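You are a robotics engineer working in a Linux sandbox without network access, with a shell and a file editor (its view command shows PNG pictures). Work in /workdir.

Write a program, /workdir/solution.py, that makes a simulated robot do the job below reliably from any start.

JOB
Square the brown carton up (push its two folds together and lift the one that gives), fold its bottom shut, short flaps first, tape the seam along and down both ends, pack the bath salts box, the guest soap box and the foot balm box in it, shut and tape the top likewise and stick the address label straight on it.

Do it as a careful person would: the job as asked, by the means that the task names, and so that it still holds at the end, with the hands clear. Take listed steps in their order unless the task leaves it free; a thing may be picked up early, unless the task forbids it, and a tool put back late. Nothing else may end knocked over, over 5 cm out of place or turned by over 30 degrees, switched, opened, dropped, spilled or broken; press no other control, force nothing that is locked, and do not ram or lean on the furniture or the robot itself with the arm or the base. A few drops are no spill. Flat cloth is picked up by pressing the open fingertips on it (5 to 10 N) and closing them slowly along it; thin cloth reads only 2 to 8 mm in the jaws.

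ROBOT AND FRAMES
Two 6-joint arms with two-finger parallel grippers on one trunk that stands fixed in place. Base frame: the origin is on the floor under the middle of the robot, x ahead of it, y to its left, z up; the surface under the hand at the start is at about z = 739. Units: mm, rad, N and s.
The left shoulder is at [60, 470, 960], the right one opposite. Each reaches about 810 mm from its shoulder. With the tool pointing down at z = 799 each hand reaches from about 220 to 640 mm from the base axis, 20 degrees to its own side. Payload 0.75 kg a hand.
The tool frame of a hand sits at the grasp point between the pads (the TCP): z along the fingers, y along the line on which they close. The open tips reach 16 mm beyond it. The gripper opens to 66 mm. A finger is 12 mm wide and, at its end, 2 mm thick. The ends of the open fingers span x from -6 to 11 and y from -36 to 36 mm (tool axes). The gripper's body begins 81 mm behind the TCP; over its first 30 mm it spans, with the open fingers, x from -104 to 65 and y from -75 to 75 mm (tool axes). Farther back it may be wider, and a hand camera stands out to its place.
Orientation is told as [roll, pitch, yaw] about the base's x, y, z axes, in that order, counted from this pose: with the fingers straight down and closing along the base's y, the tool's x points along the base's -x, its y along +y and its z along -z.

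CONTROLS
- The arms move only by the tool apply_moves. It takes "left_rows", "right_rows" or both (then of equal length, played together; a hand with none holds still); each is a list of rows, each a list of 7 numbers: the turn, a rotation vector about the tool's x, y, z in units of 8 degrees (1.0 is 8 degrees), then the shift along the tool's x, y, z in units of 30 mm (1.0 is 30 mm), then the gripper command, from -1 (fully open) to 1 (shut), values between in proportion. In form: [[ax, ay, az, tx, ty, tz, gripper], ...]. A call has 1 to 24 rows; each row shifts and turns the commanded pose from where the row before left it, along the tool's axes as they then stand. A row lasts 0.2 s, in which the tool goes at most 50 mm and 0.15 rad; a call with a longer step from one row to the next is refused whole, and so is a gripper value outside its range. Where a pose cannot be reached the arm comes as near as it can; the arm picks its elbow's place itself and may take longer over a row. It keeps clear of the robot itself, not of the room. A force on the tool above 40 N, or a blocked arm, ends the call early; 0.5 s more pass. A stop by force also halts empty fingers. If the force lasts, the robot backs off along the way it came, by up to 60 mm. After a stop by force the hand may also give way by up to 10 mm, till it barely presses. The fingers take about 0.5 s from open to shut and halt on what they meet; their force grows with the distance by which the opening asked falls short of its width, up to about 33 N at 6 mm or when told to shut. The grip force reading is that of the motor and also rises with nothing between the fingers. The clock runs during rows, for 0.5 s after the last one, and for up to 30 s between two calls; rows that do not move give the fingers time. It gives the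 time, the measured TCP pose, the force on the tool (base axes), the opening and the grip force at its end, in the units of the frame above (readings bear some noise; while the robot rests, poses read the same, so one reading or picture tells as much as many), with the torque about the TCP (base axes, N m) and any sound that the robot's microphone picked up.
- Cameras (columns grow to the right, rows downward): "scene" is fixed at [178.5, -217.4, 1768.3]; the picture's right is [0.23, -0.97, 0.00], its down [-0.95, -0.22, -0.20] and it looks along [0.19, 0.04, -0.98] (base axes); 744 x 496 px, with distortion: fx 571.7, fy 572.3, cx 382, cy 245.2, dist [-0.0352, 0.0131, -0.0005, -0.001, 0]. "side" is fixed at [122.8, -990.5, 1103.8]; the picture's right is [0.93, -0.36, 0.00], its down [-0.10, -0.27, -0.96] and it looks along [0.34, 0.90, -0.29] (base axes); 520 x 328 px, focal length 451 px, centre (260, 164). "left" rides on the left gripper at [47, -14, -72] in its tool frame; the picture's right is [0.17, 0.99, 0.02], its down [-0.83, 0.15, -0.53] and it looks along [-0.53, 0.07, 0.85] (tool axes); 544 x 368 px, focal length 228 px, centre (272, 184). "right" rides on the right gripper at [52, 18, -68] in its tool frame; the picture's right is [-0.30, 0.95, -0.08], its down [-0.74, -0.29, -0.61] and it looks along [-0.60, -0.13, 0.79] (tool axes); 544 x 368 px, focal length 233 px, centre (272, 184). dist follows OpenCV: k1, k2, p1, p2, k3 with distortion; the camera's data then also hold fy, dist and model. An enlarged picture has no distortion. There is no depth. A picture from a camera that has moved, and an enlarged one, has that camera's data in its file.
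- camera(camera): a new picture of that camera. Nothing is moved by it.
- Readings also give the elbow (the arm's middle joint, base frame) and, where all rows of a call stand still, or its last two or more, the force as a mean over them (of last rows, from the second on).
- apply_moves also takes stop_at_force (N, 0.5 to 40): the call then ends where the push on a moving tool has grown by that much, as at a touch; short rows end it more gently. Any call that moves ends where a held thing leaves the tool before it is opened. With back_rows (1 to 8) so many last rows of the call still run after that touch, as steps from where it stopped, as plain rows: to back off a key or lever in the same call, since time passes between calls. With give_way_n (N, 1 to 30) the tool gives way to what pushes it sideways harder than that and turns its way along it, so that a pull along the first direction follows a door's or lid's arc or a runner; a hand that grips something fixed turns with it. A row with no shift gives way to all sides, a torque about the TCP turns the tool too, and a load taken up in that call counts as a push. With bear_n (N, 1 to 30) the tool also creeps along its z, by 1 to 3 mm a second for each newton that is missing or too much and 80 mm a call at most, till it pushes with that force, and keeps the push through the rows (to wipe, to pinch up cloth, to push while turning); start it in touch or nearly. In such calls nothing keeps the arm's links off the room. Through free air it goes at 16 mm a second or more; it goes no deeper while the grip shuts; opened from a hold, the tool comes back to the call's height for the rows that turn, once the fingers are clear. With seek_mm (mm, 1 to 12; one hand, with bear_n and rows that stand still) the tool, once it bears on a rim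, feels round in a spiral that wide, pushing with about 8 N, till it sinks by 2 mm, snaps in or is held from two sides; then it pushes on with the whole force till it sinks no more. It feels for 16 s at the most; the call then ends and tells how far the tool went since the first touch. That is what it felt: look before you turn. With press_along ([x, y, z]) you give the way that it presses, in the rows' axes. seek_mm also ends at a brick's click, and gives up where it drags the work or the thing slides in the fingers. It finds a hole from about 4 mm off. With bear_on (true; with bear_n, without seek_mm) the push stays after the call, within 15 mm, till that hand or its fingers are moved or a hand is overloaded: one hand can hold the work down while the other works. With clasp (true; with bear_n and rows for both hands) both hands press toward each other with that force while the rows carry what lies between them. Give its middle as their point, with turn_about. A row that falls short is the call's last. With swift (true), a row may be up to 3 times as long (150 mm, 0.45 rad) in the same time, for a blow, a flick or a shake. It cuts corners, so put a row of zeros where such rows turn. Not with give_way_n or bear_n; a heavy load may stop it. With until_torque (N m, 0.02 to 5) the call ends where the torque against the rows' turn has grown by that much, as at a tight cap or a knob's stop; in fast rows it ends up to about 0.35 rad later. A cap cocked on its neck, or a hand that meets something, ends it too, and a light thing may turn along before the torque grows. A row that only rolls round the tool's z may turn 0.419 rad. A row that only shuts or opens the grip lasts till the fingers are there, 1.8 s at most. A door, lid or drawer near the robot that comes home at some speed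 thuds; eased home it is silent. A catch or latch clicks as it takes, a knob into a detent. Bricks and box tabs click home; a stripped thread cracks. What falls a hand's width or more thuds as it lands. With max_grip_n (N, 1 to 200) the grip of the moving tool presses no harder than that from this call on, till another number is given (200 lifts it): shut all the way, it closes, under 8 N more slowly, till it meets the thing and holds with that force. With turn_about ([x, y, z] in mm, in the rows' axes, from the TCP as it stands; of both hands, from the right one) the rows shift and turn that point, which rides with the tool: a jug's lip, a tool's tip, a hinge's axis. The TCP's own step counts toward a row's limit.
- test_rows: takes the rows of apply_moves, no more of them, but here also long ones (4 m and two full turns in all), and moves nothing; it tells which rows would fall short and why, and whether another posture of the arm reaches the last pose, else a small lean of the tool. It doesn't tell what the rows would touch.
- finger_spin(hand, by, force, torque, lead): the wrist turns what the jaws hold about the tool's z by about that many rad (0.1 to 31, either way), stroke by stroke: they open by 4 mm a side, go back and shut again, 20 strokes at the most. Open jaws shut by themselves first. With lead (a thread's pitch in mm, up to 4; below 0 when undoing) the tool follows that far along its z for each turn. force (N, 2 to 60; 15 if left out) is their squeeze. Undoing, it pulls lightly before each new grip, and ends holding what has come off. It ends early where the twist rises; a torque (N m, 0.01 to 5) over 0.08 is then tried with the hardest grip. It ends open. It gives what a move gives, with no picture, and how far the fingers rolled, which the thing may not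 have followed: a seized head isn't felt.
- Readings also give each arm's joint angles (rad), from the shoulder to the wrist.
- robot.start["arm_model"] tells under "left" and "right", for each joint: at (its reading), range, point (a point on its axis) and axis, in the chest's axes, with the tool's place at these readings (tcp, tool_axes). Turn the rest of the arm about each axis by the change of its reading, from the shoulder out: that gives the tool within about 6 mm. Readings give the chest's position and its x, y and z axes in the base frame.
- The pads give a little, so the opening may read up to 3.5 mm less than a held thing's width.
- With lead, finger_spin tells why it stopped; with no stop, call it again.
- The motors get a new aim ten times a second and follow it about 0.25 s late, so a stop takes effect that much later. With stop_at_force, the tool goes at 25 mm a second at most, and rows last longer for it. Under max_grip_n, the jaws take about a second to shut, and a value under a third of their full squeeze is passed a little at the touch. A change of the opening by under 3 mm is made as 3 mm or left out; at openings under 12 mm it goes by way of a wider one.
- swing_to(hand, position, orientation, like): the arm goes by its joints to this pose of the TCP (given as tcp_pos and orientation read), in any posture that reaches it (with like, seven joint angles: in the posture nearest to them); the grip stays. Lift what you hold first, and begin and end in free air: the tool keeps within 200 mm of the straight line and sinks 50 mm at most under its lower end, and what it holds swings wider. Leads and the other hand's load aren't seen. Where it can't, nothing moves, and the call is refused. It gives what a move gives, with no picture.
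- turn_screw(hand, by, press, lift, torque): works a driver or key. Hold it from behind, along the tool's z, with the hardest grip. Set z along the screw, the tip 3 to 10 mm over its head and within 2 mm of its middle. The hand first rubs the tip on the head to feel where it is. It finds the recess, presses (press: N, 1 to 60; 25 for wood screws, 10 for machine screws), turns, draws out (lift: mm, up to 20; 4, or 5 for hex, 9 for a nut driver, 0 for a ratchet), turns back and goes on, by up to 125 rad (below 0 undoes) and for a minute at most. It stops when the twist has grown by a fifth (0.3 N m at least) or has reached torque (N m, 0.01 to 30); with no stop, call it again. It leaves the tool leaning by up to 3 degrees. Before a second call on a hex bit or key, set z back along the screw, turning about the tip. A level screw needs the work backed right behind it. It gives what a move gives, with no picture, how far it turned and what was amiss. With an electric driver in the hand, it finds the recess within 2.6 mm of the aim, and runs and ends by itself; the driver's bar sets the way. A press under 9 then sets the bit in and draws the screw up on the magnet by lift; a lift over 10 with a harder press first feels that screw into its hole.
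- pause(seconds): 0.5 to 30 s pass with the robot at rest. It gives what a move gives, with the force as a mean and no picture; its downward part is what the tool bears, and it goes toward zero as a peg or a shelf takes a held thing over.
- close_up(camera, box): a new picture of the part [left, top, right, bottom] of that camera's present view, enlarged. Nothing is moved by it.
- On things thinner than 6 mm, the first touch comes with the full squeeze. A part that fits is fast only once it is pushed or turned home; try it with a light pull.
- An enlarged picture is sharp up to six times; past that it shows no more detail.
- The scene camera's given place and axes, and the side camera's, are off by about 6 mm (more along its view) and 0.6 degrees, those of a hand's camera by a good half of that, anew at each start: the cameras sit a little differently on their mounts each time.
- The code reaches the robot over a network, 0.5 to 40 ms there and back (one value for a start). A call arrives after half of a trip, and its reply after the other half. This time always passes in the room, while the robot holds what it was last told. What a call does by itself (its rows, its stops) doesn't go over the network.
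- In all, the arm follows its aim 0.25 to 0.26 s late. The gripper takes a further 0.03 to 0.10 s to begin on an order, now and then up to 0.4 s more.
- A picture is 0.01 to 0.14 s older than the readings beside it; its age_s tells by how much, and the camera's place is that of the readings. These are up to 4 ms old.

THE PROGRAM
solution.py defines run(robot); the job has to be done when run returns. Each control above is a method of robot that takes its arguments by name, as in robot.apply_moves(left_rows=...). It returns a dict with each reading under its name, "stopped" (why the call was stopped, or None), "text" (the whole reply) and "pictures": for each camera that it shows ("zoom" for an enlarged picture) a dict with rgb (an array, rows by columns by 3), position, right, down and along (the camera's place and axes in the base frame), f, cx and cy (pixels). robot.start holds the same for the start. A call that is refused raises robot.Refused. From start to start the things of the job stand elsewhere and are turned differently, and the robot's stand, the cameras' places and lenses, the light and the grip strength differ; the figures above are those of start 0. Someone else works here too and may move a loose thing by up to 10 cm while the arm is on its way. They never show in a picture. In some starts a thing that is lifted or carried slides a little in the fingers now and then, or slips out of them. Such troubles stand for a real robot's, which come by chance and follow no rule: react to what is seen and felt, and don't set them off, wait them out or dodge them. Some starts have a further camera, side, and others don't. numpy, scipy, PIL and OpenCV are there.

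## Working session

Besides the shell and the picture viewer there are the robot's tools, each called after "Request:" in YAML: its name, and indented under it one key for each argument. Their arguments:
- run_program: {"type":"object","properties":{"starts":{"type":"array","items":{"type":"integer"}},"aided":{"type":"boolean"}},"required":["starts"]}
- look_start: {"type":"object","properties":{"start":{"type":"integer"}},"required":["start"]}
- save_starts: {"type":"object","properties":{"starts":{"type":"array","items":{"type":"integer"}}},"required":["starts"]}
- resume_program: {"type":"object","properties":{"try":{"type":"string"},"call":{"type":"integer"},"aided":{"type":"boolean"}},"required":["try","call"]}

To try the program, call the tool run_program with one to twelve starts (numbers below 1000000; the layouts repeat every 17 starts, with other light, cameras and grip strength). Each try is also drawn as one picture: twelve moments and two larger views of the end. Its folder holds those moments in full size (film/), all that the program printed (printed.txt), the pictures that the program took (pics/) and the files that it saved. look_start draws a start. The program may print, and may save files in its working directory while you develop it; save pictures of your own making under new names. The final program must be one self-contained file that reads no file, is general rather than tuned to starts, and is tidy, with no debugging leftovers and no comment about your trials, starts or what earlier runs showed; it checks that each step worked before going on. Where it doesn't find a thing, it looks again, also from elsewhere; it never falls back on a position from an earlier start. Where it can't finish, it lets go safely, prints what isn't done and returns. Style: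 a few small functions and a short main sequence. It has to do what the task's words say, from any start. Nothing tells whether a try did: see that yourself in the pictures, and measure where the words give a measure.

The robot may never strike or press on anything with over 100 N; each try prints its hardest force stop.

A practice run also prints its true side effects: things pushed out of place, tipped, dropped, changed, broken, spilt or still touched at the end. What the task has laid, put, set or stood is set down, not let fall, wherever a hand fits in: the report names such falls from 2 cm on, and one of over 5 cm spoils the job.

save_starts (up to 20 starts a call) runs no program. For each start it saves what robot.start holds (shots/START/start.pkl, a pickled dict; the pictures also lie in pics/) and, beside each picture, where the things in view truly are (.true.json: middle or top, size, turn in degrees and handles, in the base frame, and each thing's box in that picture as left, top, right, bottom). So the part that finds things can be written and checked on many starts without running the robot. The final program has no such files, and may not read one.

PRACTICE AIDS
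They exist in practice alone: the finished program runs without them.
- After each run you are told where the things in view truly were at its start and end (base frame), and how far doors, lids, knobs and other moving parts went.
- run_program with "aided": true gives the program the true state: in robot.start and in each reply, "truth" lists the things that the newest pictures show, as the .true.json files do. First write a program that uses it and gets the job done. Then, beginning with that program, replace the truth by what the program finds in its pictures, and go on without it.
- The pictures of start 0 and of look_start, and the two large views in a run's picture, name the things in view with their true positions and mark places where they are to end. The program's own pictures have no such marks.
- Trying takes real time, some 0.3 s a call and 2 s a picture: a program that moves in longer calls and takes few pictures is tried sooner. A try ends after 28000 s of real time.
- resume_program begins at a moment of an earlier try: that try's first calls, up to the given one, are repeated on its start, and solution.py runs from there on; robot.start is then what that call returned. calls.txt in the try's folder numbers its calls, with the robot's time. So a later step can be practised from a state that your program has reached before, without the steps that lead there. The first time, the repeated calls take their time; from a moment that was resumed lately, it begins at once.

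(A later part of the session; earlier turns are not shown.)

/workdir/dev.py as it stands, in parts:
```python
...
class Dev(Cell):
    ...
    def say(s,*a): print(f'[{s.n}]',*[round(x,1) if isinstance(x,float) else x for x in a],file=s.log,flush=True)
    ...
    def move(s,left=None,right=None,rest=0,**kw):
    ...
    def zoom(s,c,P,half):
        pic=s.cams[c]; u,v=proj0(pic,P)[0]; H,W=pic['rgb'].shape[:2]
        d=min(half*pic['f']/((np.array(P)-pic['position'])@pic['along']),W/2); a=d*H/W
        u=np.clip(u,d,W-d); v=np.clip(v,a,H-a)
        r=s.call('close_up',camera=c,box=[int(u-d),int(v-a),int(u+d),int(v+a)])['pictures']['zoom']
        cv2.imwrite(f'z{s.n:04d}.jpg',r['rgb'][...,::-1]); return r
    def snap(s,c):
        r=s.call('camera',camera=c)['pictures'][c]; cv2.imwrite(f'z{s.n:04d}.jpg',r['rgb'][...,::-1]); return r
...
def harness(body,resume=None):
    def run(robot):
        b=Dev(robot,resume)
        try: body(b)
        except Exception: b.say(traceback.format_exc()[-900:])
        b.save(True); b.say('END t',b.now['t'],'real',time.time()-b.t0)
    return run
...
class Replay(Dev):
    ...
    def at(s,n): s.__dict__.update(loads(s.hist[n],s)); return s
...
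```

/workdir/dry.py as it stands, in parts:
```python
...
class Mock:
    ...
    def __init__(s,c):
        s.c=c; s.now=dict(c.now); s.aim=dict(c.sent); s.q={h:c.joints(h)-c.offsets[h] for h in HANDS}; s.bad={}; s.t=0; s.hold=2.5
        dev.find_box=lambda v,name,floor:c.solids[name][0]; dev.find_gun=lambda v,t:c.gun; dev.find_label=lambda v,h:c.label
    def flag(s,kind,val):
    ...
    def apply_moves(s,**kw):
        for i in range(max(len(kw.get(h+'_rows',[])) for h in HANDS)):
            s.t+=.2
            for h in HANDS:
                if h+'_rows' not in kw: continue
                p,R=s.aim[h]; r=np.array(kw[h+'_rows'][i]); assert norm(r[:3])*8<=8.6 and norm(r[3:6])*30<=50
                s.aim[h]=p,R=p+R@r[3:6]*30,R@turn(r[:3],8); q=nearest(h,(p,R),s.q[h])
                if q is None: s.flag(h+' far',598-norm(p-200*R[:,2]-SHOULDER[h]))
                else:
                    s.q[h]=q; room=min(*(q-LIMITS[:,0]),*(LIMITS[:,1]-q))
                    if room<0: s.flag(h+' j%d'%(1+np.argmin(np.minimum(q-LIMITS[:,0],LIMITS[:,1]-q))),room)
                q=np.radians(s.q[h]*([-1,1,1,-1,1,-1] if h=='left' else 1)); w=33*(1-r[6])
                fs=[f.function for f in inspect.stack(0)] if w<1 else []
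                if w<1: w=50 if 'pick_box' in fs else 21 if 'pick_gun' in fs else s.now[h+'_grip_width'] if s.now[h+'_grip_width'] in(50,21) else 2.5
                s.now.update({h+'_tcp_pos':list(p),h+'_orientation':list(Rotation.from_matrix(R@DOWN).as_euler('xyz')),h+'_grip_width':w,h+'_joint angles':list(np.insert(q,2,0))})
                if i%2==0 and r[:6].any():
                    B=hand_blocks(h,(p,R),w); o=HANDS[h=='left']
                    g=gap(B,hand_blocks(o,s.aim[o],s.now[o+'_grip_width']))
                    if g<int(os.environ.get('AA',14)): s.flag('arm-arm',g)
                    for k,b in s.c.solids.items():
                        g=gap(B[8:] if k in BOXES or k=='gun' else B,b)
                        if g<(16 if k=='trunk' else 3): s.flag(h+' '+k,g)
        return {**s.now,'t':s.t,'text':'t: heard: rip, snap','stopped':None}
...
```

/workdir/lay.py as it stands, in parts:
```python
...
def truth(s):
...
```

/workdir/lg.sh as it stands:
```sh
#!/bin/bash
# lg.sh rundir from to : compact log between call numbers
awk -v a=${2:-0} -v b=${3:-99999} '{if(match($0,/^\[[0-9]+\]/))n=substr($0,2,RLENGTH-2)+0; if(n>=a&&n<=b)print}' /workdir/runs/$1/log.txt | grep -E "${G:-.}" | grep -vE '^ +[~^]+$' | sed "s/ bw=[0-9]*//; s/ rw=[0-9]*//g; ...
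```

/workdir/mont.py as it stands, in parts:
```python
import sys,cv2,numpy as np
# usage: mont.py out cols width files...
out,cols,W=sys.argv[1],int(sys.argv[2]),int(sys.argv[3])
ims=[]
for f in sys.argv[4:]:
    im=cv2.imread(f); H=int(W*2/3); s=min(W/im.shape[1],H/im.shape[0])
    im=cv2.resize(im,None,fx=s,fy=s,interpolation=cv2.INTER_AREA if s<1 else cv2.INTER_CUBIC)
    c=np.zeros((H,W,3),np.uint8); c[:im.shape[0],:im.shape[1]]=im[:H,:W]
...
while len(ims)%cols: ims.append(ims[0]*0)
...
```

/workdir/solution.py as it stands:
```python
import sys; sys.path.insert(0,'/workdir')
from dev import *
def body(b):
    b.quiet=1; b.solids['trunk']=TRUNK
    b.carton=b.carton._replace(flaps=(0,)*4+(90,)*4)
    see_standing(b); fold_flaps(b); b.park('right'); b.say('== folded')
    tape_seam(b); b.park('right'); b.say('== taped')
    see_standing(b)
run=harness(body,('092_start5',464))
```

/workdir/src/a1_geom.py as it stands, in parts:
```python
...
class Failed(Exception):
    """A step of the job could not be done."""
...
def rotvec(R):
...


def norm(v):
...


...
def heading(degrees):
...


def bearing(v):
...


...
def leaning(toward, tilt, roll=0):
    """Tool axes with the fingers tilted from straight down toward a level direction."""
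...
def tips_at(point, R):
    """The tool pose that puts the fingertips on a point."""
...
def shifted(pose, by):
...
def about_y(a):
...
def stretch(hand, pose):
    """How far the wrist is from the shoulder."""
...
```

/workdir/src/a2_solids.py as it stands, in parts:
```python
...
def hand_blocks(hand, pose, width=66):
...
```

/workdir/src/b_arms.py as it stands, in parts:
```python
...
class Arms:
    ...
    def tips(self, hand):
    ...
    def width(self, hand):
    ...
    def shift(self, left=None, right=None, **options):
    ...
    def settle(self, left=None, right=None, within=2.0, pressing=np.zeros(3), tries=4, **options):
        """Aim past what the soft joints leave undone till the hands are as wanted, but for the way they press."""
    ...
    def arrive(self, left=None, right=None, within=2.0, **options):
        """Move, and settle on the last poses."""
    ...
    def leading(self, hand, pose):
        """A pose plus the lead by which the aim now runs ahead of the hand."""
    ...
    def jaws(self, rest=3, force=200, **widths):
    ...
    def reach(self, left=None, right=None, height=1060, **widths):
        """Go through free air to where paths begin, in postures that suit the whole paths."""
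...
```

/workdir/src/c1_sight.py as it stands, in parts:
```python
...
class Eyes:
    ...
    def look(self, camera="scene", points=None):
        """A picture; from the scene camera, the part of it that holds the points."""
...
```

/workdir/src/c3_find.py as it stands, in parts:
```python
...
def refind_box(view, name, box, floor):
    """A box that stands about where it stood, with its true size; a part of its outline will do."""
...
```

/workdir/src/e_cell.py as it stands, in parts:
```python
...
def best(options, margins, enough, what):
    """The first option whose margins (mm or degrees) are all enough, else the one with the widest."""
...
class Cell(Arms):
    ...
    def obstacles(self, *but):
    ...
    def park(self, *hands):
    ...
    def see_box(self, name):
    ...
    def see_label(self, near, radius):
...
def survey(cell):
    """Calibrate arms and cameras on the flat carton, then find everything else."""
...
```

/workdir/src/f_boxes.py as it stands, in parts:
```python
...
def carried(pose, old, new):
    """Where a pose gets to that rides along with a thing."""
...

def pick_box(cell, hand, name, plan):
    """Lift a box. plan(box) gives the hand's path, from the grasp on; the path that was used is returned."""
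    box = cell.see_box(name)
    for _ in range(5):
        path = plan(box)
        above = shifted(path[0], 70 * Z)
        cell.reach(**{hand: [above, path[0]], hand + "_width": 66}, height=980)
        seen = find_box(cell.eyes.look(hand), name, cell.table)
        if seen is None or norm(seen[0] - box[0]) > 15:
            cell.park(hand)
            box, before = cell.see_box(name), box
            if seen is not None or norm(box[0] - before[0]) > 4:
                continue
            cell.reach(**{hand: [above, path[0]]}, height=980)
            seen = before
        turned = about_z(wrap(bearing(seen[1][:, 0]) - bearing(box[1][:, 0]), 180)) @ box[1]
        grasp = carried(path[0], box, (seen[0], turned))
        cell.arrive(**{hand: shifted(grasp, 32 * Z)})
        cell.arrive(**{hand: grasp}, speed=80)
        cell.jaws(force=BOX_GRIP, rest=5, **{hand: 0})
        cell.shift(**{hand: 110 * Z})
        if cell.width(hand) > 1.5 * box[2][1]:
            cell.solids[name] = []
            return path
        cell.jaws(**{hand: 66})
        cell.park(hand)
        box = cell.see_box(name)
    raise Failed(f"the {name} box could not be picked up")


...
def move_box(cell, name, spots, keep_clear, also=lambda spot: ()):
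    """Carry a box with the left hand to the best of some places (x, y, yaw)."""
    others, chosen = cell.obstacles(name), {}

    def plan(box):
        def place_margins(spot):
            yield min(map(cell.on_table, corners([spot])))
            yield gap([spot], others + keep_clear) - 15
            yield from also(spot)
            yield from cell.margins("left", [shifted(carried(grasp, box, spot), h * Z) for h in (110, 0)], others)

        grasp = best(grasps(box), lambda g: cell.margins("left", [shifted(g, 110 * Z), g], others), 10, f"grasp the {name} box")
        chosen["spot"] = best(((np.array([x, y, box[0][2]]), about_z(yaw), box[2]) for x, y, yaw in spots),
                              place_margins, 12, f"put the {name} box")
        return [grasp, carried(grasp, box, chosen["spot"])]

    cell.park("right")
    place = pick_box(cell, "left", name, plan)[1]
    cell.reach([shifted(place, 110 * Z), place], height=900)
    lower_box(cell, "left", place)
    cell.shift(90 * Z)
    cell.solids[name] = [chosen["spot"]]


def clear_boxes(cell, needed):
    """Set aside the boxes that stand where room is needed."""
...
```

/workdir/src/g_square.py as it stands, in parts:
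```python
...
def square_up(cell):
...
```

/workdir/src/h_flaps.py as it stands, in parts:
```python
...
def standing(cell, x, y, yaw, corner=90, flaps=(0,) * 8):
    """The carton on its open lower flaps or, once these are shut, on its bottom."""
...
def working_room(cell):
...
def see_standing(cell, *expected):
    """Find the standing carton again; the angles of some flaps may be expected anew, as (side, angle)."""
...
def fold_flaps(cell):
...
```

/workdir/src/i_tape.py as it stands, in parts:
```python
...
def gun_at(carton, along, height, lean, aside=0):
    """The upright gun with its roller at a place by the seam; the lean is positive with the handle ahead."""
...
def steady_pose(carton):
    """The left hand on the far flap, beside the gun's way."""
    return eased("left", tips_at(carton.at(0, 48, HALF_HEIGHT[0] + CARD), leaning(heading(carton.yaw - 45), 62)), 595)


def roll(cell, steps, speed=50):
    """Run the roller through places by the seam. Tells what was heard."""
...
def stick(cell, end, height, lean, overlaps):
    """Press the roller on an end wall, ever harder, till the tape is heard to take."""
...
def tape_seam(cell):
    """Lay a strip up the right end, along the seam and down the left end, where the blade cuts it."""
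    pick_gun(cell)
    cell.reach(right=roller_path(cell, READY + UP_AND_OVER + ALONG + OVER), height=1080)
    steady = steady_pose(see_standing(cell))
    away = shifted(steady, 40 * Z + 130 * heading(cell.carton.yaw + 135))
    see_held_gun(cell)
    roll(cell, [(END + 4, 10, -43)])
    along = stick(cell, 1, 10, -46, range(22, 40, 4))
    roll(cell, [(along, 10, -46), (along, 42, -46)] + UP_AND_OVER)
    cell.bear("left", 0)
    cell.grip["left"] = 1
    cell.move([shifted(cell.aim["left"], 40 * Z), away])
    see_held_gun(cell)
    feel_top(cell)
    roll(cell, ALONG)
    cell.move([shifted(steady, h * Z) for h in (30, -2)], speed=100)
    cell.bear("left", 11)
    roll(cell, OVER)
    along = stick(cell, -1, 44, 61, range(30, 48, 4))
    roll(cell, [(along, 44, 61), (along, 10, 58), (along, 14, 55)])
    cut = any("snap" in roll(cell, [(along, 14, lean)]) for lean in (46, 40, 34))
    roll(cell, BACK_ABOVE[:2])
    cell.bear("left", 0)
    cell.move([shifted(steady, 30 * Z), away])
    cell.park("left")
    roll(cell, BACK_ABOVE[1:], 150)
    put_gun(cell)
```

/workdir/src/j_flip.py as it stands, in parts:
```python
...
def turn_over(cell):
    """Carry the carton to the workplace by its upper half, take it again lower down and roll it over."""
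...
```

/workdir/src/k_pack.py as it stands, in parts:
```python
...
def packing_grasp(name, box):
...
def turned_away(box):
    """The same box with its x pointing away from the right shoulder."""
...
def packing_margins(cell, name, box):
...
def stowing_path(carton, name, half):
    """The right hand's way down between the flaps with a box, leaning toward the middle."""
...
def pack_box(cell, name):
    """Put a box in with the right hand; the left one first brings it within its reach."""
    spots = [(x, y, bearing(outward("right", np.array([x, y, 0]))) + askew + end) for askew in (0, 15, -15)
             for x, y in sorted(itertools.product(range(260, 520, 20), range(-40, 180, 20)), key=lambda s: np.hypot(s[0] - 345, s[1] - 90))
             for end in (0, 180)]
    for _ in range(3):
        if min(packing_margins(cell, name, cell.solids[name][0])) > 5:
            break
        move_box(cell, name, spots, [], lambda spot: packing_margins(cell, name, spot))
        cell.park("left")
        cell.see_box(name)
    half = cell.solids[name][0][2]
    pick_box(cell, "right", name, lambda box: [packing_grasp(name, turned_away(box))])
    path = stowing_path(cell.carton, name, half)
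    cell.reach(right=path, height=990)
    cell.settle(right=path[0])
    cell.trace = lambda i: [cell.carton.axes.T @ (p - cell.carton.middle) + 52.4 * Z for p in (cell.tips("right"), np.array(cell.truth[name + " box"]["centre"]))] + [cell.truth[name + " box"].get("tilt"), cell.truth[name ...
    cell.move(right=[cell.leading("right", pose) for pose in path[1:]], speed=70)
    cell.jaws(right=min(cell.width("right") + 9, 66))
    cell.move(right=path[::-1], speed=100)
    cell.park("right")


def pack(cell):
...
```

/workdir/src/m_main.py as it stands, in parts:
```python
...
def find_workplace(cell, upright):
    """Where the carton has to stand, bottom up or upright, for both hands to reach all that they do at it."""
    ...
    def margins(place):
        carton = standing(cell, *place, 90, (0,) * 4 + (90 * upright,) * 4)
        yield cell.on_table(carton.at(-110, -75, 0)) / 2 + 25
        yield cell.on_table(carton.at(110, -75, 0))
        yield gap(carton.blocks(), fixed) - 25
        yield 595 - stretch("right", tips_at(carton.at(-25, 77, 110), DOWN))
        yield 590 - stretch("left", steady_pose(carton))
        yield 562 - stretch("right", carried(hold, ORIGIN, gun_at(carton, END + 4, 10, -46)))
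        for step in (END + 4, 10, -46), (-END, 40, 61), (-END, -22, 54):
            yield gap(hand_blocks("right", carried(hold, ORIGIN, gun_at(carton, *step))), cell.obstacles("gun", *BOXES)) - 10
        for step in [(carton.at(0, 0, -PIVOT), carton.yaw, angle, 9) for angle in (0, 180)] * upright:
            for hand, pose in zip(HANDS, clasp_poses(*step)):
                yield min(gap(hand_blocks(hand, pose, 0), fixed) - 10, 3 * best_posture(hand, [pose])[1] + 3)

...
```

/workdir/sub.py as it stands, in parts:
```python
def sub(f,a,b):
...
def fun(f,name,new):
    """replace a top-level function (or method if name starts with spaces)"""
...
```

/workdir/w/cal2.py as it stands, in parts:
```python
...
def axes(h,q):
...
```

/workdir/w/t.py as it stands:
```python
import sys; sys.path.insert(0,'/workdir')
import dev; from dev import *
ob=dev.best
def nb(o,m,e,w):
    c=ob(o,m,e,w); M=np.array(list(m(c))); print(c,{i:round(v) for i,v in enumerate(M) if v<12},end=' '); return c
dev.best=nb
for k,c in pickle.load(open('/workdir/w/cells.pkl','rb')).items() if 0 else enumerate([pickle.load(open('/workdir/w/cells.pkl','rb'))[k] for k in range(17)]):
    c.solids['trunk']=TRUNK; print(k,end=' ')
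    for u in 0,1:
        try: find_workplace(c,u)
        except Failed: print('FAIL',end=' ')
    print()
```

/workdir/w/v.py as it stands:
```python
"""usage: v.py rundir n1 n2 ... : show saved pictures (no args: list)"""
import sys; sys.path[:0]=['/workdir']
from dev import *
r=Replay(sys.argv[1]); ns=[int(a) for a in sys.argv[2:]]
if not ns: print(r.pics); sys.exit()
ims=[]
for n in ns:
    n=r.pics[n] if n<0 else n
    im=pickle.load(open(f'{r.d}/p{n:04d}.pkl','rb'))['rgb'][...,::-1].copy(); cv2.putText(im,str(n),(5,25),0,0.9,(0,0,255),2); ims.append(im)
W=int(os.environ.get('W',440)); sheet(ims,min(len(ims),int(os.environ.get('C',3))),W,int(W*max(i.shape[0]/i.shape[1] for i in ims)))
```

```bash
cd /workdir && export OMP_NUM_THREADS=1 && python3 - <<'E'
from sub import *
fun('f_boxes','pick_box','''
def pick_box(cell, hand, name, plan):
    """Lift a box. plan(box) gives the hand's path, from the grasp on; the box as last seen and that path are returned."""
    for _ in range(6):
        box = cell.see_box(name)
        grasp = plan(box)[0]
        cell.reach(**{hand: [shifted(grasp, 70 * Z), grasp], hand + "_width": 66}, height=980)
        box = refind_box(cell.eyes.look(hand), name, box, cell.table)
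        if box is not None:
            path = plan(box)
            if norm(rotvec(path[0][1].T @ grasp[1])) > 20:
                cell.reach(**{hand: [shifted(path[0], 70 * Z), path[0]]}, height=900)
            cell.arrive(**{hand: shifted(path[0], 32 * Z)})
            cell.arrive(**{hand: path[0]}, speed=80)
            cell.jaws(force=BOX_GRIP, rest=5, **{hand: 0})
            cell.shift(**{hand: 110 * Z})
            if cell.width(hand) > 1.5 * box[2][1]:
                cell.solids[name] = []
                return box, path
            cell.jaws(**{hand: 66})
        cell.park(hand)
    raise Failed(f"the {name} box could not be picked up")
''')
sub('f_boxes','pick_box(cell, "left", name, plan)[1]','pick_box(cell, "left", name, plan)[1][1]')
sub('k_pack','''    half = cell.solids[name][0][2]
    pick_box(cell, "right", name, lambda box: [packing_grasp(name, turned_away(box))])
    path = stowing_path(cell.carton, name, half)''','''    box, _ = pick_box(cell, "right", name, lambda box: [packing_grasp(name, turned_away(box))])
    path = stowing_path(cell.carton, name, box[2])''')
sub('k_pack','''    for _ in range(3):
        if min(packing_margins(cell, name, cell.solids[name][0])) > 5:''','''    for enough in 5, 0, -5:
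        if min(packing_margins(cell, name, cell.solids[name][0])) > enough:''')
sub('i_tape','carton.at(0, 48, HALF_HEIGHT[0] + CARD), leaning(heading(carton.yaw - 45), 62)','carton.at(0, 52, HALF_HEIGHT[0] + CARD), leaning(heading(carton.yaw - 42), 64)')
sub('m_main','''        yield 562 - stretch("right", carried(hold, ORIGIN, gun_at(carton, END + 4, 10, -46)))
        for step in (END + 4, 10, -46), (-END, 40, 61), (-END, -22, 54):
            yield gap(hand_blocks("right", carried(hold, ORIGIN, gun_at(carton, *step))), cell.obstacles("gun", *BOXES)) - 10
''','''        for step in (END + 4, 10, -46), (-END, 44, 61), (-END, 0, 58):
            pose = carried(hold, ORIGIN, gun_at(carton, *step))
            yield 562 - stretch("right", pose)
            yield gap(hand_blocks("right", pose), cell.obstacles("gun", *BOXES)) - 10
''')
sub('dry.py',"dev.find_gun=lambda","dev.refind_box=lambda v,n,b,f:b; dev.find_gun=lambda")
E
time python3 w/t.py
```

```text
0 (400, -170, -50) {} (410, -160, -52) {} 
1 (400, -170, -50) {} (420, -140, -50) {3: 7, 12: 5, 13: 11, 14: 10} 
2 (400, -170, -50) {} (400, -160, -54) {} 
3 (400, -170, -50) {} (410, -140, -52) {3: 11, 7: 10} 
4 (400, -170, -50) {} (400, -160, -54) {} 
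5 (410, -180, -48) {} (420, -150, -52) {} 
6 (410, -200, -44) {0: 7, 4: 10} (410, -130, -50) {0: 4, 3: 3, 7: 12, 11: 7, 12: 0, 13: 5, 14: 5} 
7 (400, -170, -50) {} (380, -170, -58) {4: 9, 7: 5, 12: 8} 
8 (420, -180, -48) {0: 3, 3: 7, 4: 7} (410, -160, -56) {0: 5, 4: 3, 7: 6, 12: 1} 
9 (400, -170, -50) {} (410, -160, -52) {} 
10 (400, -170, -50) {} (420, -150, -52) {} 
11 (400, -170, -50) {} (400, -160, -54) {12: 12, 13: 11} 
12 (410, -180, -48) {} (380, -190, -62) {0: 6, 4: -4, 7: 3, 12: -2, 14: -2} 
13 (400, -170, -50) {} (420, -140, -50) {3: 7, 12: 8, 13: 11, 14: 11} 
14 (400, -170, -50) {} (420, -150, -52) {} 
15 (400, -170, -50) {} (380, -170, -58) {4: 9, 7: 5} 
16 (400, -170, -50) {} (410, -160, -52) {} 
real	0m15.039s
user	0m14.978s
sys	0m0.052s
```

```bash
cd /workdir && export OMP_NUM_THREADS=1 && cat > solution.py <<'E'
import sys; sys.path.insert(0,'/workdir')
from dev import *
def body(b):
    b.quiet=1; b.solids['trunk']=TRUNK; fresh=b.n<80
    if b.n==0: survey(b)
    if fresh:
        b.workplace=find_workplace(b,False); b.say('== workplace',b.workplace)
        square_up(b); b.park('right'); see_standing(b); b.say('== standing')
    fold_flaps(b); b.park('right'); b.say('== folded')
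    tape_seam(b); b.park('right'); b.say('== taped')
    b.workplace=find_workplace(b,True); clear_boxes(b,working_room(b)); b.park(); b.tracing=0
    turn_over(b); b.park(); b.say('== turned',b.workplace)
    pack(b); b.say('== packed'); b.tracing=1
    see_standing(b); fold_flaps(b); b.park('right'); b.say('== folded')
    tape_seam(b); b.park('right'); b.say('== taped'); see_standing(b)
run=harness(body,('086_start5',89))
E
python3 dry.py
```

```text
t=550 calls=374 left carton 3 move_box:78<pack_box:43; right carton -4 pack_box:52<pack:60; right carton -4 pack_box:51<pack:60; arm-arm 9 fold_long_flaps:158<fold_flaps:178; arm-arm 9 fold_long_flaps:162<fold_flaps:178; arm-arm 4 fold_long_flaps:164<fold_flaps:178 
```

Request:
resume_program:
  try: "086_start5"
  call: 89
  aided: true

```text
start 5: the program ran to its end; ended at 360 s after 88 calls; force stops 0; side effects: gift carton back bottom is still touched; gift carton front bottom is still touched; gift gun is still touched; picture: runs/093_start5/film.png
truly, at the start (base frame, mm): brown carton middle [502.0, -165.0, 736.0], turned -89.0 degrees; bath salts box middle [459.0, 61.0, 754.0], turned 167.0 degrees; brown carton inside top [457.0, -166.0, 812.0], turned -89.0 degrees; guest soap box middle [629.0, 200.0, 749.0], turned -11.0 degrees; foot balm box middle [427.0, 206.0, 752.0], turned 76.0 degrees; address label middle [619.0, 83.0, 809.0], turned -106.0 degrees; brown carton left bottom flap middle [416.0, -132.0, 742.0], turned to 0.0 degrees (shut 90.0, open 0.0); brown carton front bottom flap middle [413.0, -167.0, 736.0], turned to 0.0 degrees (shut 90.0, open 0.0); brown carton left wall middle [501.0, -130.0, 742.0], turned to 2.0 degrees (shut 90.0, open 0.0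); brown carton back bottom flap middle [417.0, -317.0, 745.0], turned to 0.0 degrees (shut 90.0, open 0.0); brown carton right bottom flap middle [421.0, -352.0, 738.0], turned to -0.0 degrees (shut 90.0, open 0.0); brown carton back wall middle [505.0, -315.0, 745.0], turned to 178.0 degrees (shut 90.0, open 0.0); label feeder middle [643.0, 76.0, 771.0], turned -106.0 degrees; brown carton left top flap middle [586.0, -128.0, 742.0], turned to 0.0 degrees (shut 90.0, open 0.0); brown carton front top flap middle [591.0, -163.0, 736.0], turned to 0.0 degrees (shut 90.0, open 0.0); brown carton right wall middle [506.0, -350.0, 738.0], turned to 2.0 degrees (shut 90.0, open 0.0)
truly, at the end (base frame, mm): brown carton middle [365.0, -209.0, 860.0], turned -48.0 degrees; bath salts box middle [459.0, 61.0, 754.0], turned 167.0 degrees; brown carton inside top [422.0, -158.0, 905.0], turned -48.0 degrees; guest soap box middle [629.0, 200.0, 749.0], turned -11.0 degrees; foot balm box middle [427.0, 206.0, 752.0], turned 76.0 degrees; address label middle [619.0, 83.0, 809.0], turned -106.0 degrees; brown carton left bottom flap middle [374.0, -107.0, 907.0], turned to 90.4 degrees (shut 90.0, open 0.0); brown carton left wall middle [349.0, -77.0, 860.0], turned to 87.4 degrees (shut 90.0, open 0.0); red tape gun middle [587.0, -355.0, 929.0], turned 128.0 degrees; brown carton front bottom flap middle [393.0, -184.0, 911.0], turned to 90.3 degrees (shut 90.0, open 0.0); brown carton back bottom flap middle [455.0, -137.0, 911.0], turned to 90.4 degrees (shut 90.0, open 0.0); brown carton back wall middle [483.0, -112.0, 860.0], turned to 92.6 degrees (shut 90.0, open 0.0); brown carton left top flap middle [349.0, -77.0, 775.0], turned to -0.3 degrees (shut 90.0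, open 0.0); brown carton right bottom flap middle [474.0, -215.0, 906.0], turned to 91.6 degrees (shut 90.0, open 0.0); brown carton back top flap middle [482.0, -113.0, 771.0], turned to 2.2 degrees (shut 90.0, open 0.0); brown carton front top flap middle [364.0, -210.0, 771.0], turned to -1.0 degrees (shut 90.0, open 0.0)
truly, parts that move: brown carton left bottom flap turns from 90 (shut) to 0 (open) degrees: 0 at the start, -1.7 to 156.6 on the way, 90.4 at the end; brown carton front bottom flap turns from 90 (shut) to 0 (open) degrees: 0 at the start, 0 to 90.3 on the way, 90.3 at the end; brown carton left wall turns from 90 (shut) to 0 (open) degrees: 2 at the start, 2 to 135 on the way, 87.4 at the end; brown carton back bottom flap turns from 90 (shut) to 0 (open) degrees: 0 at the start, -4.9 to 90.4 on the way, 90.4 at the end; brown carton right bottom flap turns from 90 (shut) to 0 (open) degrees: -0 at the start, -0.2 to 152.6 on the way, 91.6 at the end; brown carton back wall turns from 90 (shut) to 0 (open) degrees: 178 at the start, 45 to 178 on the way, 92.6 at the end; brown carton left top flap turns from 90 (shut) to 0 (open) degrees: 0 at the start, -0.3 to 0 on the way, -0.3 at the end; brown carton front top flap turns from 90 (shut) to 0 (open) degrees: 0 at the start, -8.3 to 1.6 on the way, -1 at the end
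```

```bash
cd /workdir && G='==|STOP|seen|held|long|rip|snap|Error|Failed|felt|line' W=150 ./lg.sh 093_start5
```

```text
[100] seen 1 [402 -172 -48 88 1 -0 1 1] [61] [407 -170 860] lbf=24
[113] seen 1 [403 -169 -47 87 1 23 2 22] [64] [407 -167 860] btf=2 lbf=24 rbf=23 | [349 -217 860 -47 90]
[122] seen 1 [402 -170 -48 87 -21 62 1 71] [73] [407 -168 860] lbf=75 rbf=64 | [348 -218 860 -48 90]
[132] seen 1 [396 -166 -48 86 2 62 -0 92] [64] [401 -166 860] lbf=100 rbf=64
[141] STOP ['stopped in row 1 (right hand): the held thing left the tool; the commanded pose is now the measured one']
[144] seen 1 [402 -164 -49 87 1 92 0 84] [67] [406 -163 860]
[149] long btf=9 ftf=-8 | [371 -204 860 -48 90]
[150] seen 1 [423 -157 -46 86 90 90 90 90] [60] [430 -154 860] btf=9 ftf=-8
[155] held [-81 -2 56] btf=3 ftf=-2 | [365 -209 860 -48 90]
[156] == folded
[170] seen 1 [418 -161 -48 87 90 90 90 90] [83] [424 -160 860] btf=3 ftf=-2
 File "/workdir/dev.py" line 78 in run
 File "solution.py" line 10 in body
 tape_seam(b); b.park('right'); b.say('== taped')
 File "/workdir/src/i_tape.py" line 146 in tape_seam
 along = stick(cell 1 10 -46 range(22 40 4))
 File "/workdir/src/i_tape.py" line 127 in stick
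 raise Failed("the tape would not stick")
dev.Failed: the tape would not stick
```

```bash
cd /workdir && python3 w/r1.py 093_start5 171 179; ./lg.sh 093_start5 171 178 | head -9;  ./lg.sh 093_start5 134 143; tail -3 runs/093_start5/calls.txt | cut -c1-200
```

```text
171 aim [143.  26.  66.] est [145.  25.  67.] true [147.  31.  69.] trueC [144.  25.  65.] F [-6. -8. -6.] M [-1. -0.  0.]
172 aim [130.   0.  10.] est [131.  -1.   6.] true [133.   6.   6.] trueC [131.   0.   2.] F [-8. -7. -4.] M [-0. -3. -1.]
173 aim [104.   0.  10.] est [124.  -2.   2.] true [127.   5.   1.] trueC [124.  -1.  -3.] F [13.  9. -4.] M [-1. -7. -0.]
174 aim [100.   0.  10.] est [122.  -3.   3.] true [130.   4.  -4.] trueC [127.  -2.  -8.] F [15.  7. -5.] M [-1. -8.  1.]
175 aim [96.  0. 10.] est [121.  -4.   3.] true [128.   2.  -2.] trueC [125.  -3.  -6.] F [15.  8. -4.] M [-1. -8.  1.]
176 aim [92.  0. 10.] est [120.  -5.   3.] true [128.   2.  -4.] trueC [125.  -3.  -7.] F [16.  7. -4.] M [-1. -8.  1.]
177 aim [88.  0. 10.] est [120.  -5.   1.] true [127.   2.  -5.] trueC [124.  -4.  -8.] F [15.  7. -5.] M [-1. -9.  2.]
[171] hold [-58 -17 -13] [-0 -48 1] [62]
[172] [129 10 -43] [133 6 5] [0 -2 0] M -3 btf=3 ftf=-2
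[173] [103 10 -46] [126 4 0] [1 -4 -0] M -7 btf=3
[174] [99 10 -46] [129 3 -4] [1 -6 -0] M -7 btf=2
[175] [95 10 -46] [128 2 -2] [1 -6 -0] M -8 btf=2
[176] [91 10 -46] [127 2 -3] [2 -6 -0] M -8 btf=2
[177] [87 10 -46] [126 1 -4] [2 -6 -0] M -8 btf=2
[177] Traceback (most recent call last):
 File "/workdir/dev.py" line 78 in run
[141] STOP ['stopped in row 1 (right hand): the held thing left the tool; the commanded pose is now the measured one']
[141] 19 [1 6 -30] rbf=153 | [346 -210 860 -49 90]
175 358.1 s apply_moves
176 358.8 s apply_moves
177 359.5 s apply_moves
```

```bash
cd /workdir && export OMP_NUM_THREADS=1 && python3 - <<'E'
from sub import *
sub('i_tape','''    roll(cell, [(END + 4, 10, -43)])
    along = stick(cell, 1, 10, -46, range(22, 40, 4))
    roll(cell, [(along, 10, -46), (along, 42, -46)] + UP_AND_OVER)''','''    roll(cell, [(END + 4, 22, -43)])
    along = stick(cell, 1, 24, -44, range(22, 40, 4))
    roll(cell, [(along, 24, -44), (along, 46, -44)] + UP_AND_OVER)''')
sub('solution.py',"""    fold_flaps(b); b.park('right'); b.say('== folded')
    tape_seam(b); b.park('right'); b.say('== taped')
""","""        fold_flaps(b); b.park('right'); b.say('== folded')
    tape_seam(b); b.park('right'); b.say('== taped')
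""")
sub('solution.py',"('086_start5',89)","('093_start5',156)")
E
python3 dry.py
```

```text
t=451 calls=308 left carton 3 move_box:78<pack_box:43; right carton -4 pack_box:51<pack:60; right carton -4 pack_box:52<pack:60; arm-arm 9 fold_long_flaps:158<fold_flaps:178; arm-arm 9 fold_long_flaps:162<fold_flaps:178; arm-arm 4 fold_long_flaps:164<fold_flaps:178 
```

Request:
resume_program:
  try: "093_start5"
  call: 156
  aided: true

```text
start 5: the program ran to its end; ended at 966 s after 341 calls; force stops 0; side effects: none; picture: runs/094_start5/film.png
truly, at the start (base frame, mm): brown carton middle [502.0, -165.0, 736.0], turned -89.0 degrees; bath salts box middle [459.0, 61.0, 754.0], turned 167.0 degrees; brown carton inside top [457.0, -166.0, 812.0], turned -89.0 degrees; guest soap box middle [629.0, 200.0, 749.0], turned -11.0 degrees; foot balm box middle [427.0, 206.0, 752.0], turned 76.0 degrees; address label middle [619.0, 83.0, 809.0], turned -106.0 degrees; brown carton left bottom flap middle [416.0, -132.0, 742.0], turned to 0.0 degrees (shut 90.0, open 0.0); brown carton front bottom flap middle [413.0, -167.0, 736.0], turned to 0.0 degrees (shut 90.0, open 0.0); brown carton left wall middle [501.0, -130.0, 742.0], turned to 2.0 degrees (shut 90.0, open 0.0); brown carton back bottom flap middle [417.0, -317.0, 745.0], turned to 0.0 degrees (shut 90.0, open 0.0); brown carton right bottom flap middle [421.0, -352.0, 738.0], turned to -0.0 degrees (shut 90.0, open 0.0); brown carton back wall middle [505.0, -315.0, 745.0], turned to 178.0 degrees (shut 90.0, open 0.0); label feeder middle [643.0, 76.0, 771.0], turned -106.0 degrees; brown carton left top flap middle [586.0, -128.0, 742.0], turned to 0.0 degrees (shut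 90.0, open 0.0); brown carton front top flap middle [591.0, -163.0, 736.0], turned to 0.0 degrees (shut 90.0, open 0.0); brown carton right wall middle [506.0, -350.0, 738.0], turned to 2.0 degrees (shut 90.0, open 0.0)
truly, at the end (base frame, mm): brown carton middle [501.0, -88.0, 786.0], turned -47.0 degrees; foot balm box middle [456.0, -126.0, 797.0], turned 43.0 degrees; address label middle [619.0, 83.0, 809.0], turned -106.0 degrees; red tape gun middle [485.0, -559.0, 763.0], turned -49.0 degrees
truly, parts that move: brown carton left bottom flap turns from 90 (shut) to 0 (open) degrees: 0 at the start, -1.2 to 156.6 on the way, 89.7 at the end; brown carton front bottom flap turns from 90 (shut) to 0 (open) degrees: 0 at the start, 0 to 90.4 on the way, 90 at the end; brown carton left wall turns from 90 (shut) to 0 (open) degrees: 2 at the start, 2 to 89.4 on the way, 88.4 at the end; brown carton back bottom flap turns from 90 (shut) to 0 (open) degrees: 0 at the start, 0 to 90.4 on the way, 90 at the end; brown carton right bottom flap turns from 90 (shut) to 0 (open) degrees: -0 at the start, -0.2 to 152.6 on the way, 89.7 at the end; brown carton back wall turns from 90 (shut) to 0 (open) degrees: 178 at the start, 90.6 to 178 on the way, 91.6 at the end; brown carton left top flap turns from 90 (shut) to 0 (open) degrees: 0 at the start, -0.6 to 153.3 on the way, 91.6 at the end; brown carton front top flap turns from 90 (shut) to 0 (open) degrees: 0 at the start, -8.3 to 90.4 on the way, 90.4 at the end
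```

```bash
cd /workdir && G='==|STOP|seen|held|long|rip|snap|Error|Failed|felt|line' W=150 ./lg.sh 094_start5
```

```text
[170] seen 1 [418 -161 -48 87 90 90 90 90] [84] [424 -160 860] btf=3 ftf=-2
[173] rip
[176] rip
[178] rip
[181] rip rip
[185] felt 0
[186] rip rip
[187] rip rip
[191] rip
[194] rip
[196] rip
[198] snap
[217] == taped
[233] seen 1 [418 -162 -48 87 90 90 90 90] [85] [423 -161 860]
[252] == turned (420 -150 -52)
[253] seen 1 [421 -149 -53 92 0 0 0 0] [90] [426 -148 786] | [486 -99 786 -53 90]
[291] seen 1 [422 -149 -53 92 0 0 0 0] [91] [426 -148 786]
[329] seen 1 [420 -145 -52 92 0 0 0 0] [85] [424 -144 786] | [484 -95 786 -53 90]
[368] == packed
[369] seen 1 [420 -146 -52 92 0 0 0 0] [84] [424 -144 786]
[379] seen 1 [419 -144 -53 91 0 0 0 0] [91] [424 -143 786] ltf=23
[389] seen 1 [423 -144 -53 92 0 24 0 21] [84] [427 -143 786] ltf=23 rtf=24 | [486 -94 786 -53 90]
[398] seen 1 [421 -144 -54 93 0 62 0 71] [84] [427 -142 786] ltf=75 rtf=64
[406] STOP ['stopped in row 1 (right hand): the held thing left the tool; the commanded pose is now the measured one']
[409] seen 1 [420 -144 -53 91 0 62 0 92] [94] [426 -143 786] rtf=64
[417] STOP ['stopped in row 1 (right hand): the held thing left the tool; the commanded pose is now the measured one']
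[421] seen 1 [423 -144 -54 93 0 94 0 83] [88] [428 -143 786] rtf=86 | [489 -95 786 -54 90]
[426] long | [500 -88 786 -47 90]
[427] seen 1 [439 -142 -48 92 90 90 90 90] [87] [444 -141 786]
[432] held [-78 -1 56]
[433] == folded
[445] seen 1 [440 -141 -47 91 90 90 90 90] [92] [445 -141 786]
[450] rip
[452] rip
[457] rip
[458] rip rip
[462] felt 2
[463] rip rip
[464] rip rip
[468] rip
[474] rip
[476] rip snap rip
[477] rip
[478] snap
[496] == taped
[497] seen 1 [440 -141 -47 91 90 90 90 90] [89] [445 -141 786]
```

```bash
cd /workdir; G='rip|snap|\] M' ./lg.sh 094_start5 190 202 | cut -c1-60 | tr '\n' ';'; echo; G='rip|snap|\] M|hold' ./lg.sh 094_start5 445 482 | cut -c1-70; C=2 W=500 python3 w/v.py 094_start5 233 497
```

```text
[191] rip;[191] [-108 51 40] [-91 1 68] [-0 -5 -0] M -3;[192] [-123 54 56] [-124 -6 54] [-0 -0 -2] M 4;[193] [-121 40 61] [-122 -4 36] [-0 0 -2] M 5;[194] rip;[194] [-95 44 61] [-121 -7 33] [1 4 -1] M 8;[195] [-93 44 61] [-121 -9 33] [0 4 -2] M 8;[196] rip;[196] [-93 10 58] [-124 -8 -2] [1 5 -2] M 7;[197] [-93 14 55] [-122 -8 0] [0 5 -3] M 6;[198] snap;[198] [-93 14 46] [-123 -7 3] [-0 5 -2] M 6;[199] [-150 14 40] [-165 -8 7] [-1 3 -3] M 2;[200] [-150 106 30] [-161 3 102] [0 2 -0] M 2;
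[446] hold [-55 -18 -16] [1 -45 -0] [70]
[447] [129 22 -43] [131 10 19] [0 -1 -1] M -3
[448] [103 24 -44] [127 11 18] [1 -4 -2] M -5
[449] [99 24 -44] [127 12 16] [1 -5 -3] M -5
[450] rip
[450] [95 24 -44] [129 10 14] [1 -6 -3] M -6
[451] [89 24 -44] [128 10 11] [1 -7 -3] M -6
[452] rip
[452] [89 46 -44] [129 11 25] [1 -9 -3] M -7
[453] [103 54 -46] [128 11 34] [0 -8 -2] M -5
[454] [113 66 -46] [128 14 50] [0 -6 -2] M -1
[455] [110 73 -36] [127 14 61] [0 -6 -2] M 0
[456] [96 70 -20] [117 20 67] [2 -5 -3] M 0
[457] rip
[457] [92 51 -12] [122 17 61] [2 -6 -3] M -0
[458] rip rip
[458] [40 51 0] [50 13 67] [1 -1 -2] M 1
[462] hold [-56 -17 -17] [2 -44 -0] [25]
[463] rip rip
[463] [-20 51 12] [-15 14 67] [1 -0 -1] M 0
[464] rip rip
[464] [-70 51 22] [-58 15 68] [2 -3 -0] M -2
[468] rip
[468] [-108 51 40] [-93 10 68] [2 -4 -0] M -1
[469] [-123 54 56] [-125 6 50] [2 0 -0] M 5
[470] [-121 40 61] [-122 4 36] [2 0 -1] M 4
[471] [-95 44 61] [-121 5 29] [3 6 -0] M 7
[472] [-91 44 61] [-124 5 25] [3 8 -0] M 7
[473] [-87 44 61] [-122 5 25] [3 7 -0] M 7
[474] rip
[474] [-83 44 61] [-121 3 25] [3 8 -0] M 9
[475] [-81 44 61] [-122 3 23] [3 8 -0] M 9
[476] rip snap rip
[476] [-81 10 58] [-122 4 -11] [3 8 -0] M 9
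[477] rip
[477] [-81 14 55] [-122 2 -5] [3 8 -1] M 8
[478] snap
[478] [-81 14 46] [-126 3 -1] [2 8 -2] M 7
[479] [-150 14 40] [-169 1 1] [0 5 -3] M 3
[480] [-150 106 30] [-170 1 99] [0 5 -2] M 2
```

View /workdir/w/a.png

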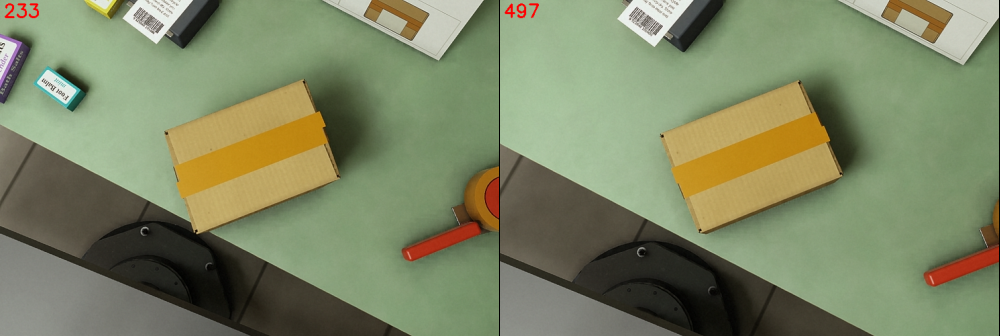

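```bash
cd /workdir && export OMP_NUM_THREADS=1 && cat > src/l_label.py <<'E'


# ---------------------------------------------------------------- the label

def label_grasp(label, askew, roll, dip=20):
    """One finger over and one under the end of the label that stands out of the feeder."""
    return tips_at(label[0] - 42 * label[1][:, 0], label[1] @ about_y(dip) @ leaning(heading(askew), 90, roll))


def label_spot(carton):
    return carton.at(0, 22, HALF_HEIGHT[0] + CARD / 2), carton.axes


def label_paths(label, carton, *style):
    """The left hand's ways to draw the label off the feeder and to lay it on the carton, far end first."""
    spot = label_spot(carton)
    return ([shifted(label_grasp(label, *style), label[1] @ [-back, 0, up]) for back, up in ((35, 60), (35, 0), (0, 0), (25, 25), (45, 110))],
            [shifted(label_grasp(spot, *style), spot[1] @ [-back, 0, up]) for back, up in ((-25, 110), (-20, 60), (-5, 30), (0, 5), (30, 12), (50, 60))])


def plan_label(cell):
    def margins(paths):
        for path in paths:
            yield 585 - max(stretch("left", pose) for pose in path)
            yield from cell.margins("left", path, cell.obstacles("feeder"), 30)

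    return best((label_paths(cell.label, cell.carton, askew, roll) for askew in (0, -15, 15, -30, -45, -60) for roll in (90, -90)),
                margins, 12, "handle the label")
E
cat > w/q.py <<'E'
import sys; sys.path.insert(0,'/workdir')
import dev; from dev import *
ob=dev.best
def nb(o,m,e,w):
    o=list(o); c=ob(o,m,e,w); M=np.array(list(m(c))); print([i for i,x in enumerate(o) if x is c],{i:round(v) for i,v in enumerate(M) if v<12},[round(min(m(x))) for x in o],end=' '); return c
C=pickle.load(open('/workdir/w/cells.pkl','rb'))
for k in range(17):
    c=C[k]; c.solids['trunk']=TRUNK; dev.best=ob; w=find_workplace(c,1); c.carton=standing(c,w[0]+18,w[1],w[2]+4,90,(90,)*8); dev.best=nb
    for n in BOXES: c.solids[n]=[]
    print(k,c.label[0][:2].round(),round(bearing(c.label[1][:,0])),end=' ')
    try: plan_label(c)
    except Failed: print('FAIL',end=' ')
    print()
E
python3 w/q.py
```

```text
0 [499.  56.] 38 [6] {} [-175, -175, 3, 3, -175, -175, 17, 18, 18, 18, -13, -175] 
1 [554. 130.] 2 [4] {} [9, 9, 4, 5, 22, 23, 21, 22, 20, 19, 1, -3] 
2 [580.  77.] -9 [4] {} [6, 6, 5, 5, 20, 21, 23, 24, 18, 17, -13, -175] 
3 [525. 125.] 14 [4] {} [7, 7, 5, 5, 17, 18, 23, 23, 21, 20, 0, -4] 
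4 [503.  50.] -10 [4] {} [6, 5, 4, 4, 24, 24, 23, 23, 19, 18, -175, -175] 
5 [619.  83.] -16 [4] {} [6, 6, 4, 5, 21, 22, 23, 23, 18, 17, -175, -175] 
6 [653. 134.] 30 [6] {} [-175, -12, 4, 4, -175, -175, 21, 22, 24, 23, 14, 10] 
7 [550.  89.] -11 [4] {} [4, 4, 7, 8, 22, 22, 24, 23, 16, 15, -175, -175] 
8 [503. 329.] -1 [4] {} [3, 2, 7, 7, 22, 21, 24, 23, 16, 14, -175, -175] 
9 [652.  77.] -20 [4] {} [7, 7, 2, 3, 20, 21, 21, 22, 18, 17, -13, -175] 
10 [553. -10.] -1 [6] {} [7, 6, 5, 5, -12, -8, 23, 23, 17, 16, -175, -175] 
11 [570. -74.] 23 [9] {1: 8} [-175, -175, -175, -175, -178, -175, -175, -175, 8, 8, -13, -175] 
12 [581. 201.] -5 [4] {} [-1, -1, 10, 10, 18, 18, 20, 19, -3, -7, -175, -175] 
13 [632. 103.] -33 [4] {} [9, 8, 4, 4, 25, 25, 21, 22, 15, 14, 1, -3] 
14 [527.  10.] 35 [8] {} [-175, -175, -175, -175, -175, -175, 9, 10, 17, 17, -175, -175] 
15 [618.  88.] -18 [4] {} [4, 4, 7, 8, 22, 22, 24, 23, 16, 15, -175, -175] 
16 [586.  53.] 12 [6] {} [7, 7, 2, 3, -175, -175, 21, 22, 19, 18, -13, -175] 
```

```bash
cd /workdir && export OMP_NUM_THREADS=1 && cp solution.py w/whole.py && cat > solution.py <<'E'
import sys; sys.path.insert(0,'/workdir')
from dev import *
def lab(b,t):
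    L=b.truth.get('address label',{})
    if L: b.say(t,'tips',b.tips('left'),'w',b.width('left'),'F',b.now['left_force'],{k:v for k,v in L.items() if k in('centre','yaw','tilt','n','size')})
def body(b):
    b.quiet=1
    b.see_label(b.label[0],150); C=b.carton
    take,lay=label_paths(b.label,C,-30,90)
    b.reach(take,left_width=36,height=980)
    b.arrive(take[1]); b.snap('left')
    b.move(b.leading('left',take[2]),speed=50); b.settle(take[2]); lab(b,'at'); b.snap('left')
    b.jaws(left=0); lab(b,'shut')
    for p in take[3:]: b.move(p,speed=50); lab(b,'pull')
    b.snap('left'); b.zoom('scene',b.tips('left')+40*X,130)
    if 'side' in b.cams: b.zoom('side',b.tips('left')+40*X,130)
    b.reach(lay,right=tips_at(C.at(20,-170,110),leaning(C.axes[:,1],35,180)),height=980); lab(b,'over'); b.snap('right'); b.zoom('scene',C.at(0,0,100),150)
    for p in lay[1:4]: b.arrive(p,speed=50); lab(b,'lay'); b.snap('right')
    b.zoom('scene',C.at(0,0,50),150); b.say(label_spot(C)[0],C.yaw)
run=harness(body,('094_start5',497))
E
python3 dry.py; cat last.sh
```

```text
t=21 calls=26 left feeder -4 body:12; left feeder -8 body:13 
#!/bin/bash
# usage: last.sh [cols width]   (TAIL=lines N=pictures)
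cd /workdir; python3 -c "from PIL import Image; Image.new('RGB',(8,8)).save('w/a.png')"; d=$(ls -d runs/* | tail -1); echo $d; cat $d/log.txt | cut -c1-220 | tail -${TAIL:-60}; f=$(ls $d/z*.jpg 2>/dev/null | tail -${N:-12}); [ -n "$f" ] && python3 mont.py w/a.png ${1:-3} ${2:-450} $f
```

Request:
resume_program:
  try: "094_start5"
  call: 497
  aided: true

```text
start 5: the program ran to its end; ended at 996 s after 29 calls; force stops 0; side effects: gift label is still touched; gift carton front top is still touched; picture: runs/095_start5/film.png
truly, at the start (base frame, mm): brown carton middle [502.0, -165.0, 736.0], turned -89.0 degrees; bath salts box middle [459.0, 61.0, 754.0], turned 167.0 degrees; brown carton inside top [457.0, -166.0, 812.0], turned -89.0 degrees; guest soap box middle [629.0, 200.0, 749.0], turned -11.0 degrees; foot balm box middle [427.0, 206.0, 752.0], turned 76.0 degrees; address label middle [619.0, 83.0, 809.0], turned -106.0 degrees; brown carton left bottom flap middle [416.0, -132.0, 742.0], turned to 0.0 degrees (shut 90.0, open 0.0); brown carton front bottom flap middle [413.0, -167.0, 736.0], turned to 0.0 degrees (shut 90.0, open 0.0); brown carton left wall middle [501.0, -130.0, 742.0], turned to 2.0 degrees (shut 90.0, open 0.0); brown carton back bottom flap middle [417.0, -317.0, 745.0], turned to 0.0 degrees (shut 90.0, open 0.0); brown carton right bottom flap middle [421.0, -352.0, 738.0], turned to -0.0 degrees (shut 90.0, open 0.0); brown carton back wall middle [505.0, -315.0, 745.0], turned to 178.0 degrees (shut 90.0, open 0.0); label feeder middle [643.0, 76.0, 771.0], turned -106.0 degrees; brown carton left top flap middle [586.0, -128.0, 742.0], turned to 0.0 degrees (shut 90.0, open 0.0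); brown carton front top flap middle [591.0, -163.0, 736.0], turned to 0.0 degrees (shut 90.0, open 0.0); brown carton right wall middle [506.0, -350.0, 738.0], turned to 2.0 degrees (shut 90.0, open 0.0)
truly, at the end (base frame, mm): brown carton middle [500.0, -87.0, 786.0], turned -47.0 degrees; address label middle [464.0, -126.0, 846.0], turned -137.0 degrees; brown carton left top flap middle [396.0, -86.0, 832.0], turned to 91.2 degrees (shut 90.0, open 0.0); brown carton front top flap middle [472.0, -113.0, 837.0], turned to 90.4 degrees (shut 90.0, open 0.0); brown carton back top flap middle [418.0, -168.0, 837.0], turned to 90.3 degrees (shut 90.0, open 0.0); brown carton left wall middle [369.0, -59.0, 786.0], turned to 88.4 degrees (shut 90.0, open 0.0); brown carton front bottom flap middle [472.0, -113.0, 736.0], turned to 90.0 degrees (shut 90.0, open 0.0); brown carton right top flap middle [495.0, -196.0, 833.0], turned to 90.5 degrees (shut 90.0, open 0.0); brown carton back wall middle [390.0, -194.0, 786.0], turned to 91.6 degrees (shut 90.0, open 0.0); brown carton back bottom flap middle [418.0, -168.0, 736.0], turned to 90.0 degrees (shut 90.0, open 0.0); brown carton right bottom flap middle [495.0, -196.0, 739.0], turned to 89.7 degrees (shut 90.0, open 0.0); brown carton right wall middle [521.0, -223.0, 786.0], turned to 88.4 degrees (shut 90.0, open 0.0); label feeder middle [643.0, 76.0, 771.0], turned -107.0 degrees; red tape gun middle [485.0, -559.0, 763.0], turned -49.0 degrees; carton leaflet middle [850.0, -217.0, 866.0], turned -98.0 degrees
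truly, parts that move: brown carton left bottom flap turns from 90 (shut) to 0 (open) degrees: 0 at the start, 0 to 90.4 on the way, 89.7 at the end; brown carton front bottom flap turns from 90 (shut) to 0 (open) degrees: 0 at the start, 0 to 90.4 on the way, 90 at the end; brown carton left wall turns from 90 (shut) to 0 (open) degrees: 2 at the start, 2 to 88.4 on the way, 88.4 at the end; brown carton back bottom flap turns from 90 (shut) to 0 (open) degrees: 0 at the start, 0 to 90.4 on the way, 90 at the end; brown carton right bottom flap turns from 90 (shut) to 0 (open) degrees: -0 at the start, -0 to 91.6 on the way, 89.7 at the end; brown carton back wall turns from 90 (shut) to 0 (open) degrees: 178 at the start, 91.6 to 178 on the way, 91.6 at the end; brown carton left top flap turns from 90 (shut) to 0 (open) degrees: 0 at the start, 0 to 91.6 on the way, 91.2 at the end; brown carton front top flap turns from 90 (shut) to 0 (open) degrees: 0 at the start, -1.6 to 90.4 on the way, 90.4 at the end
```

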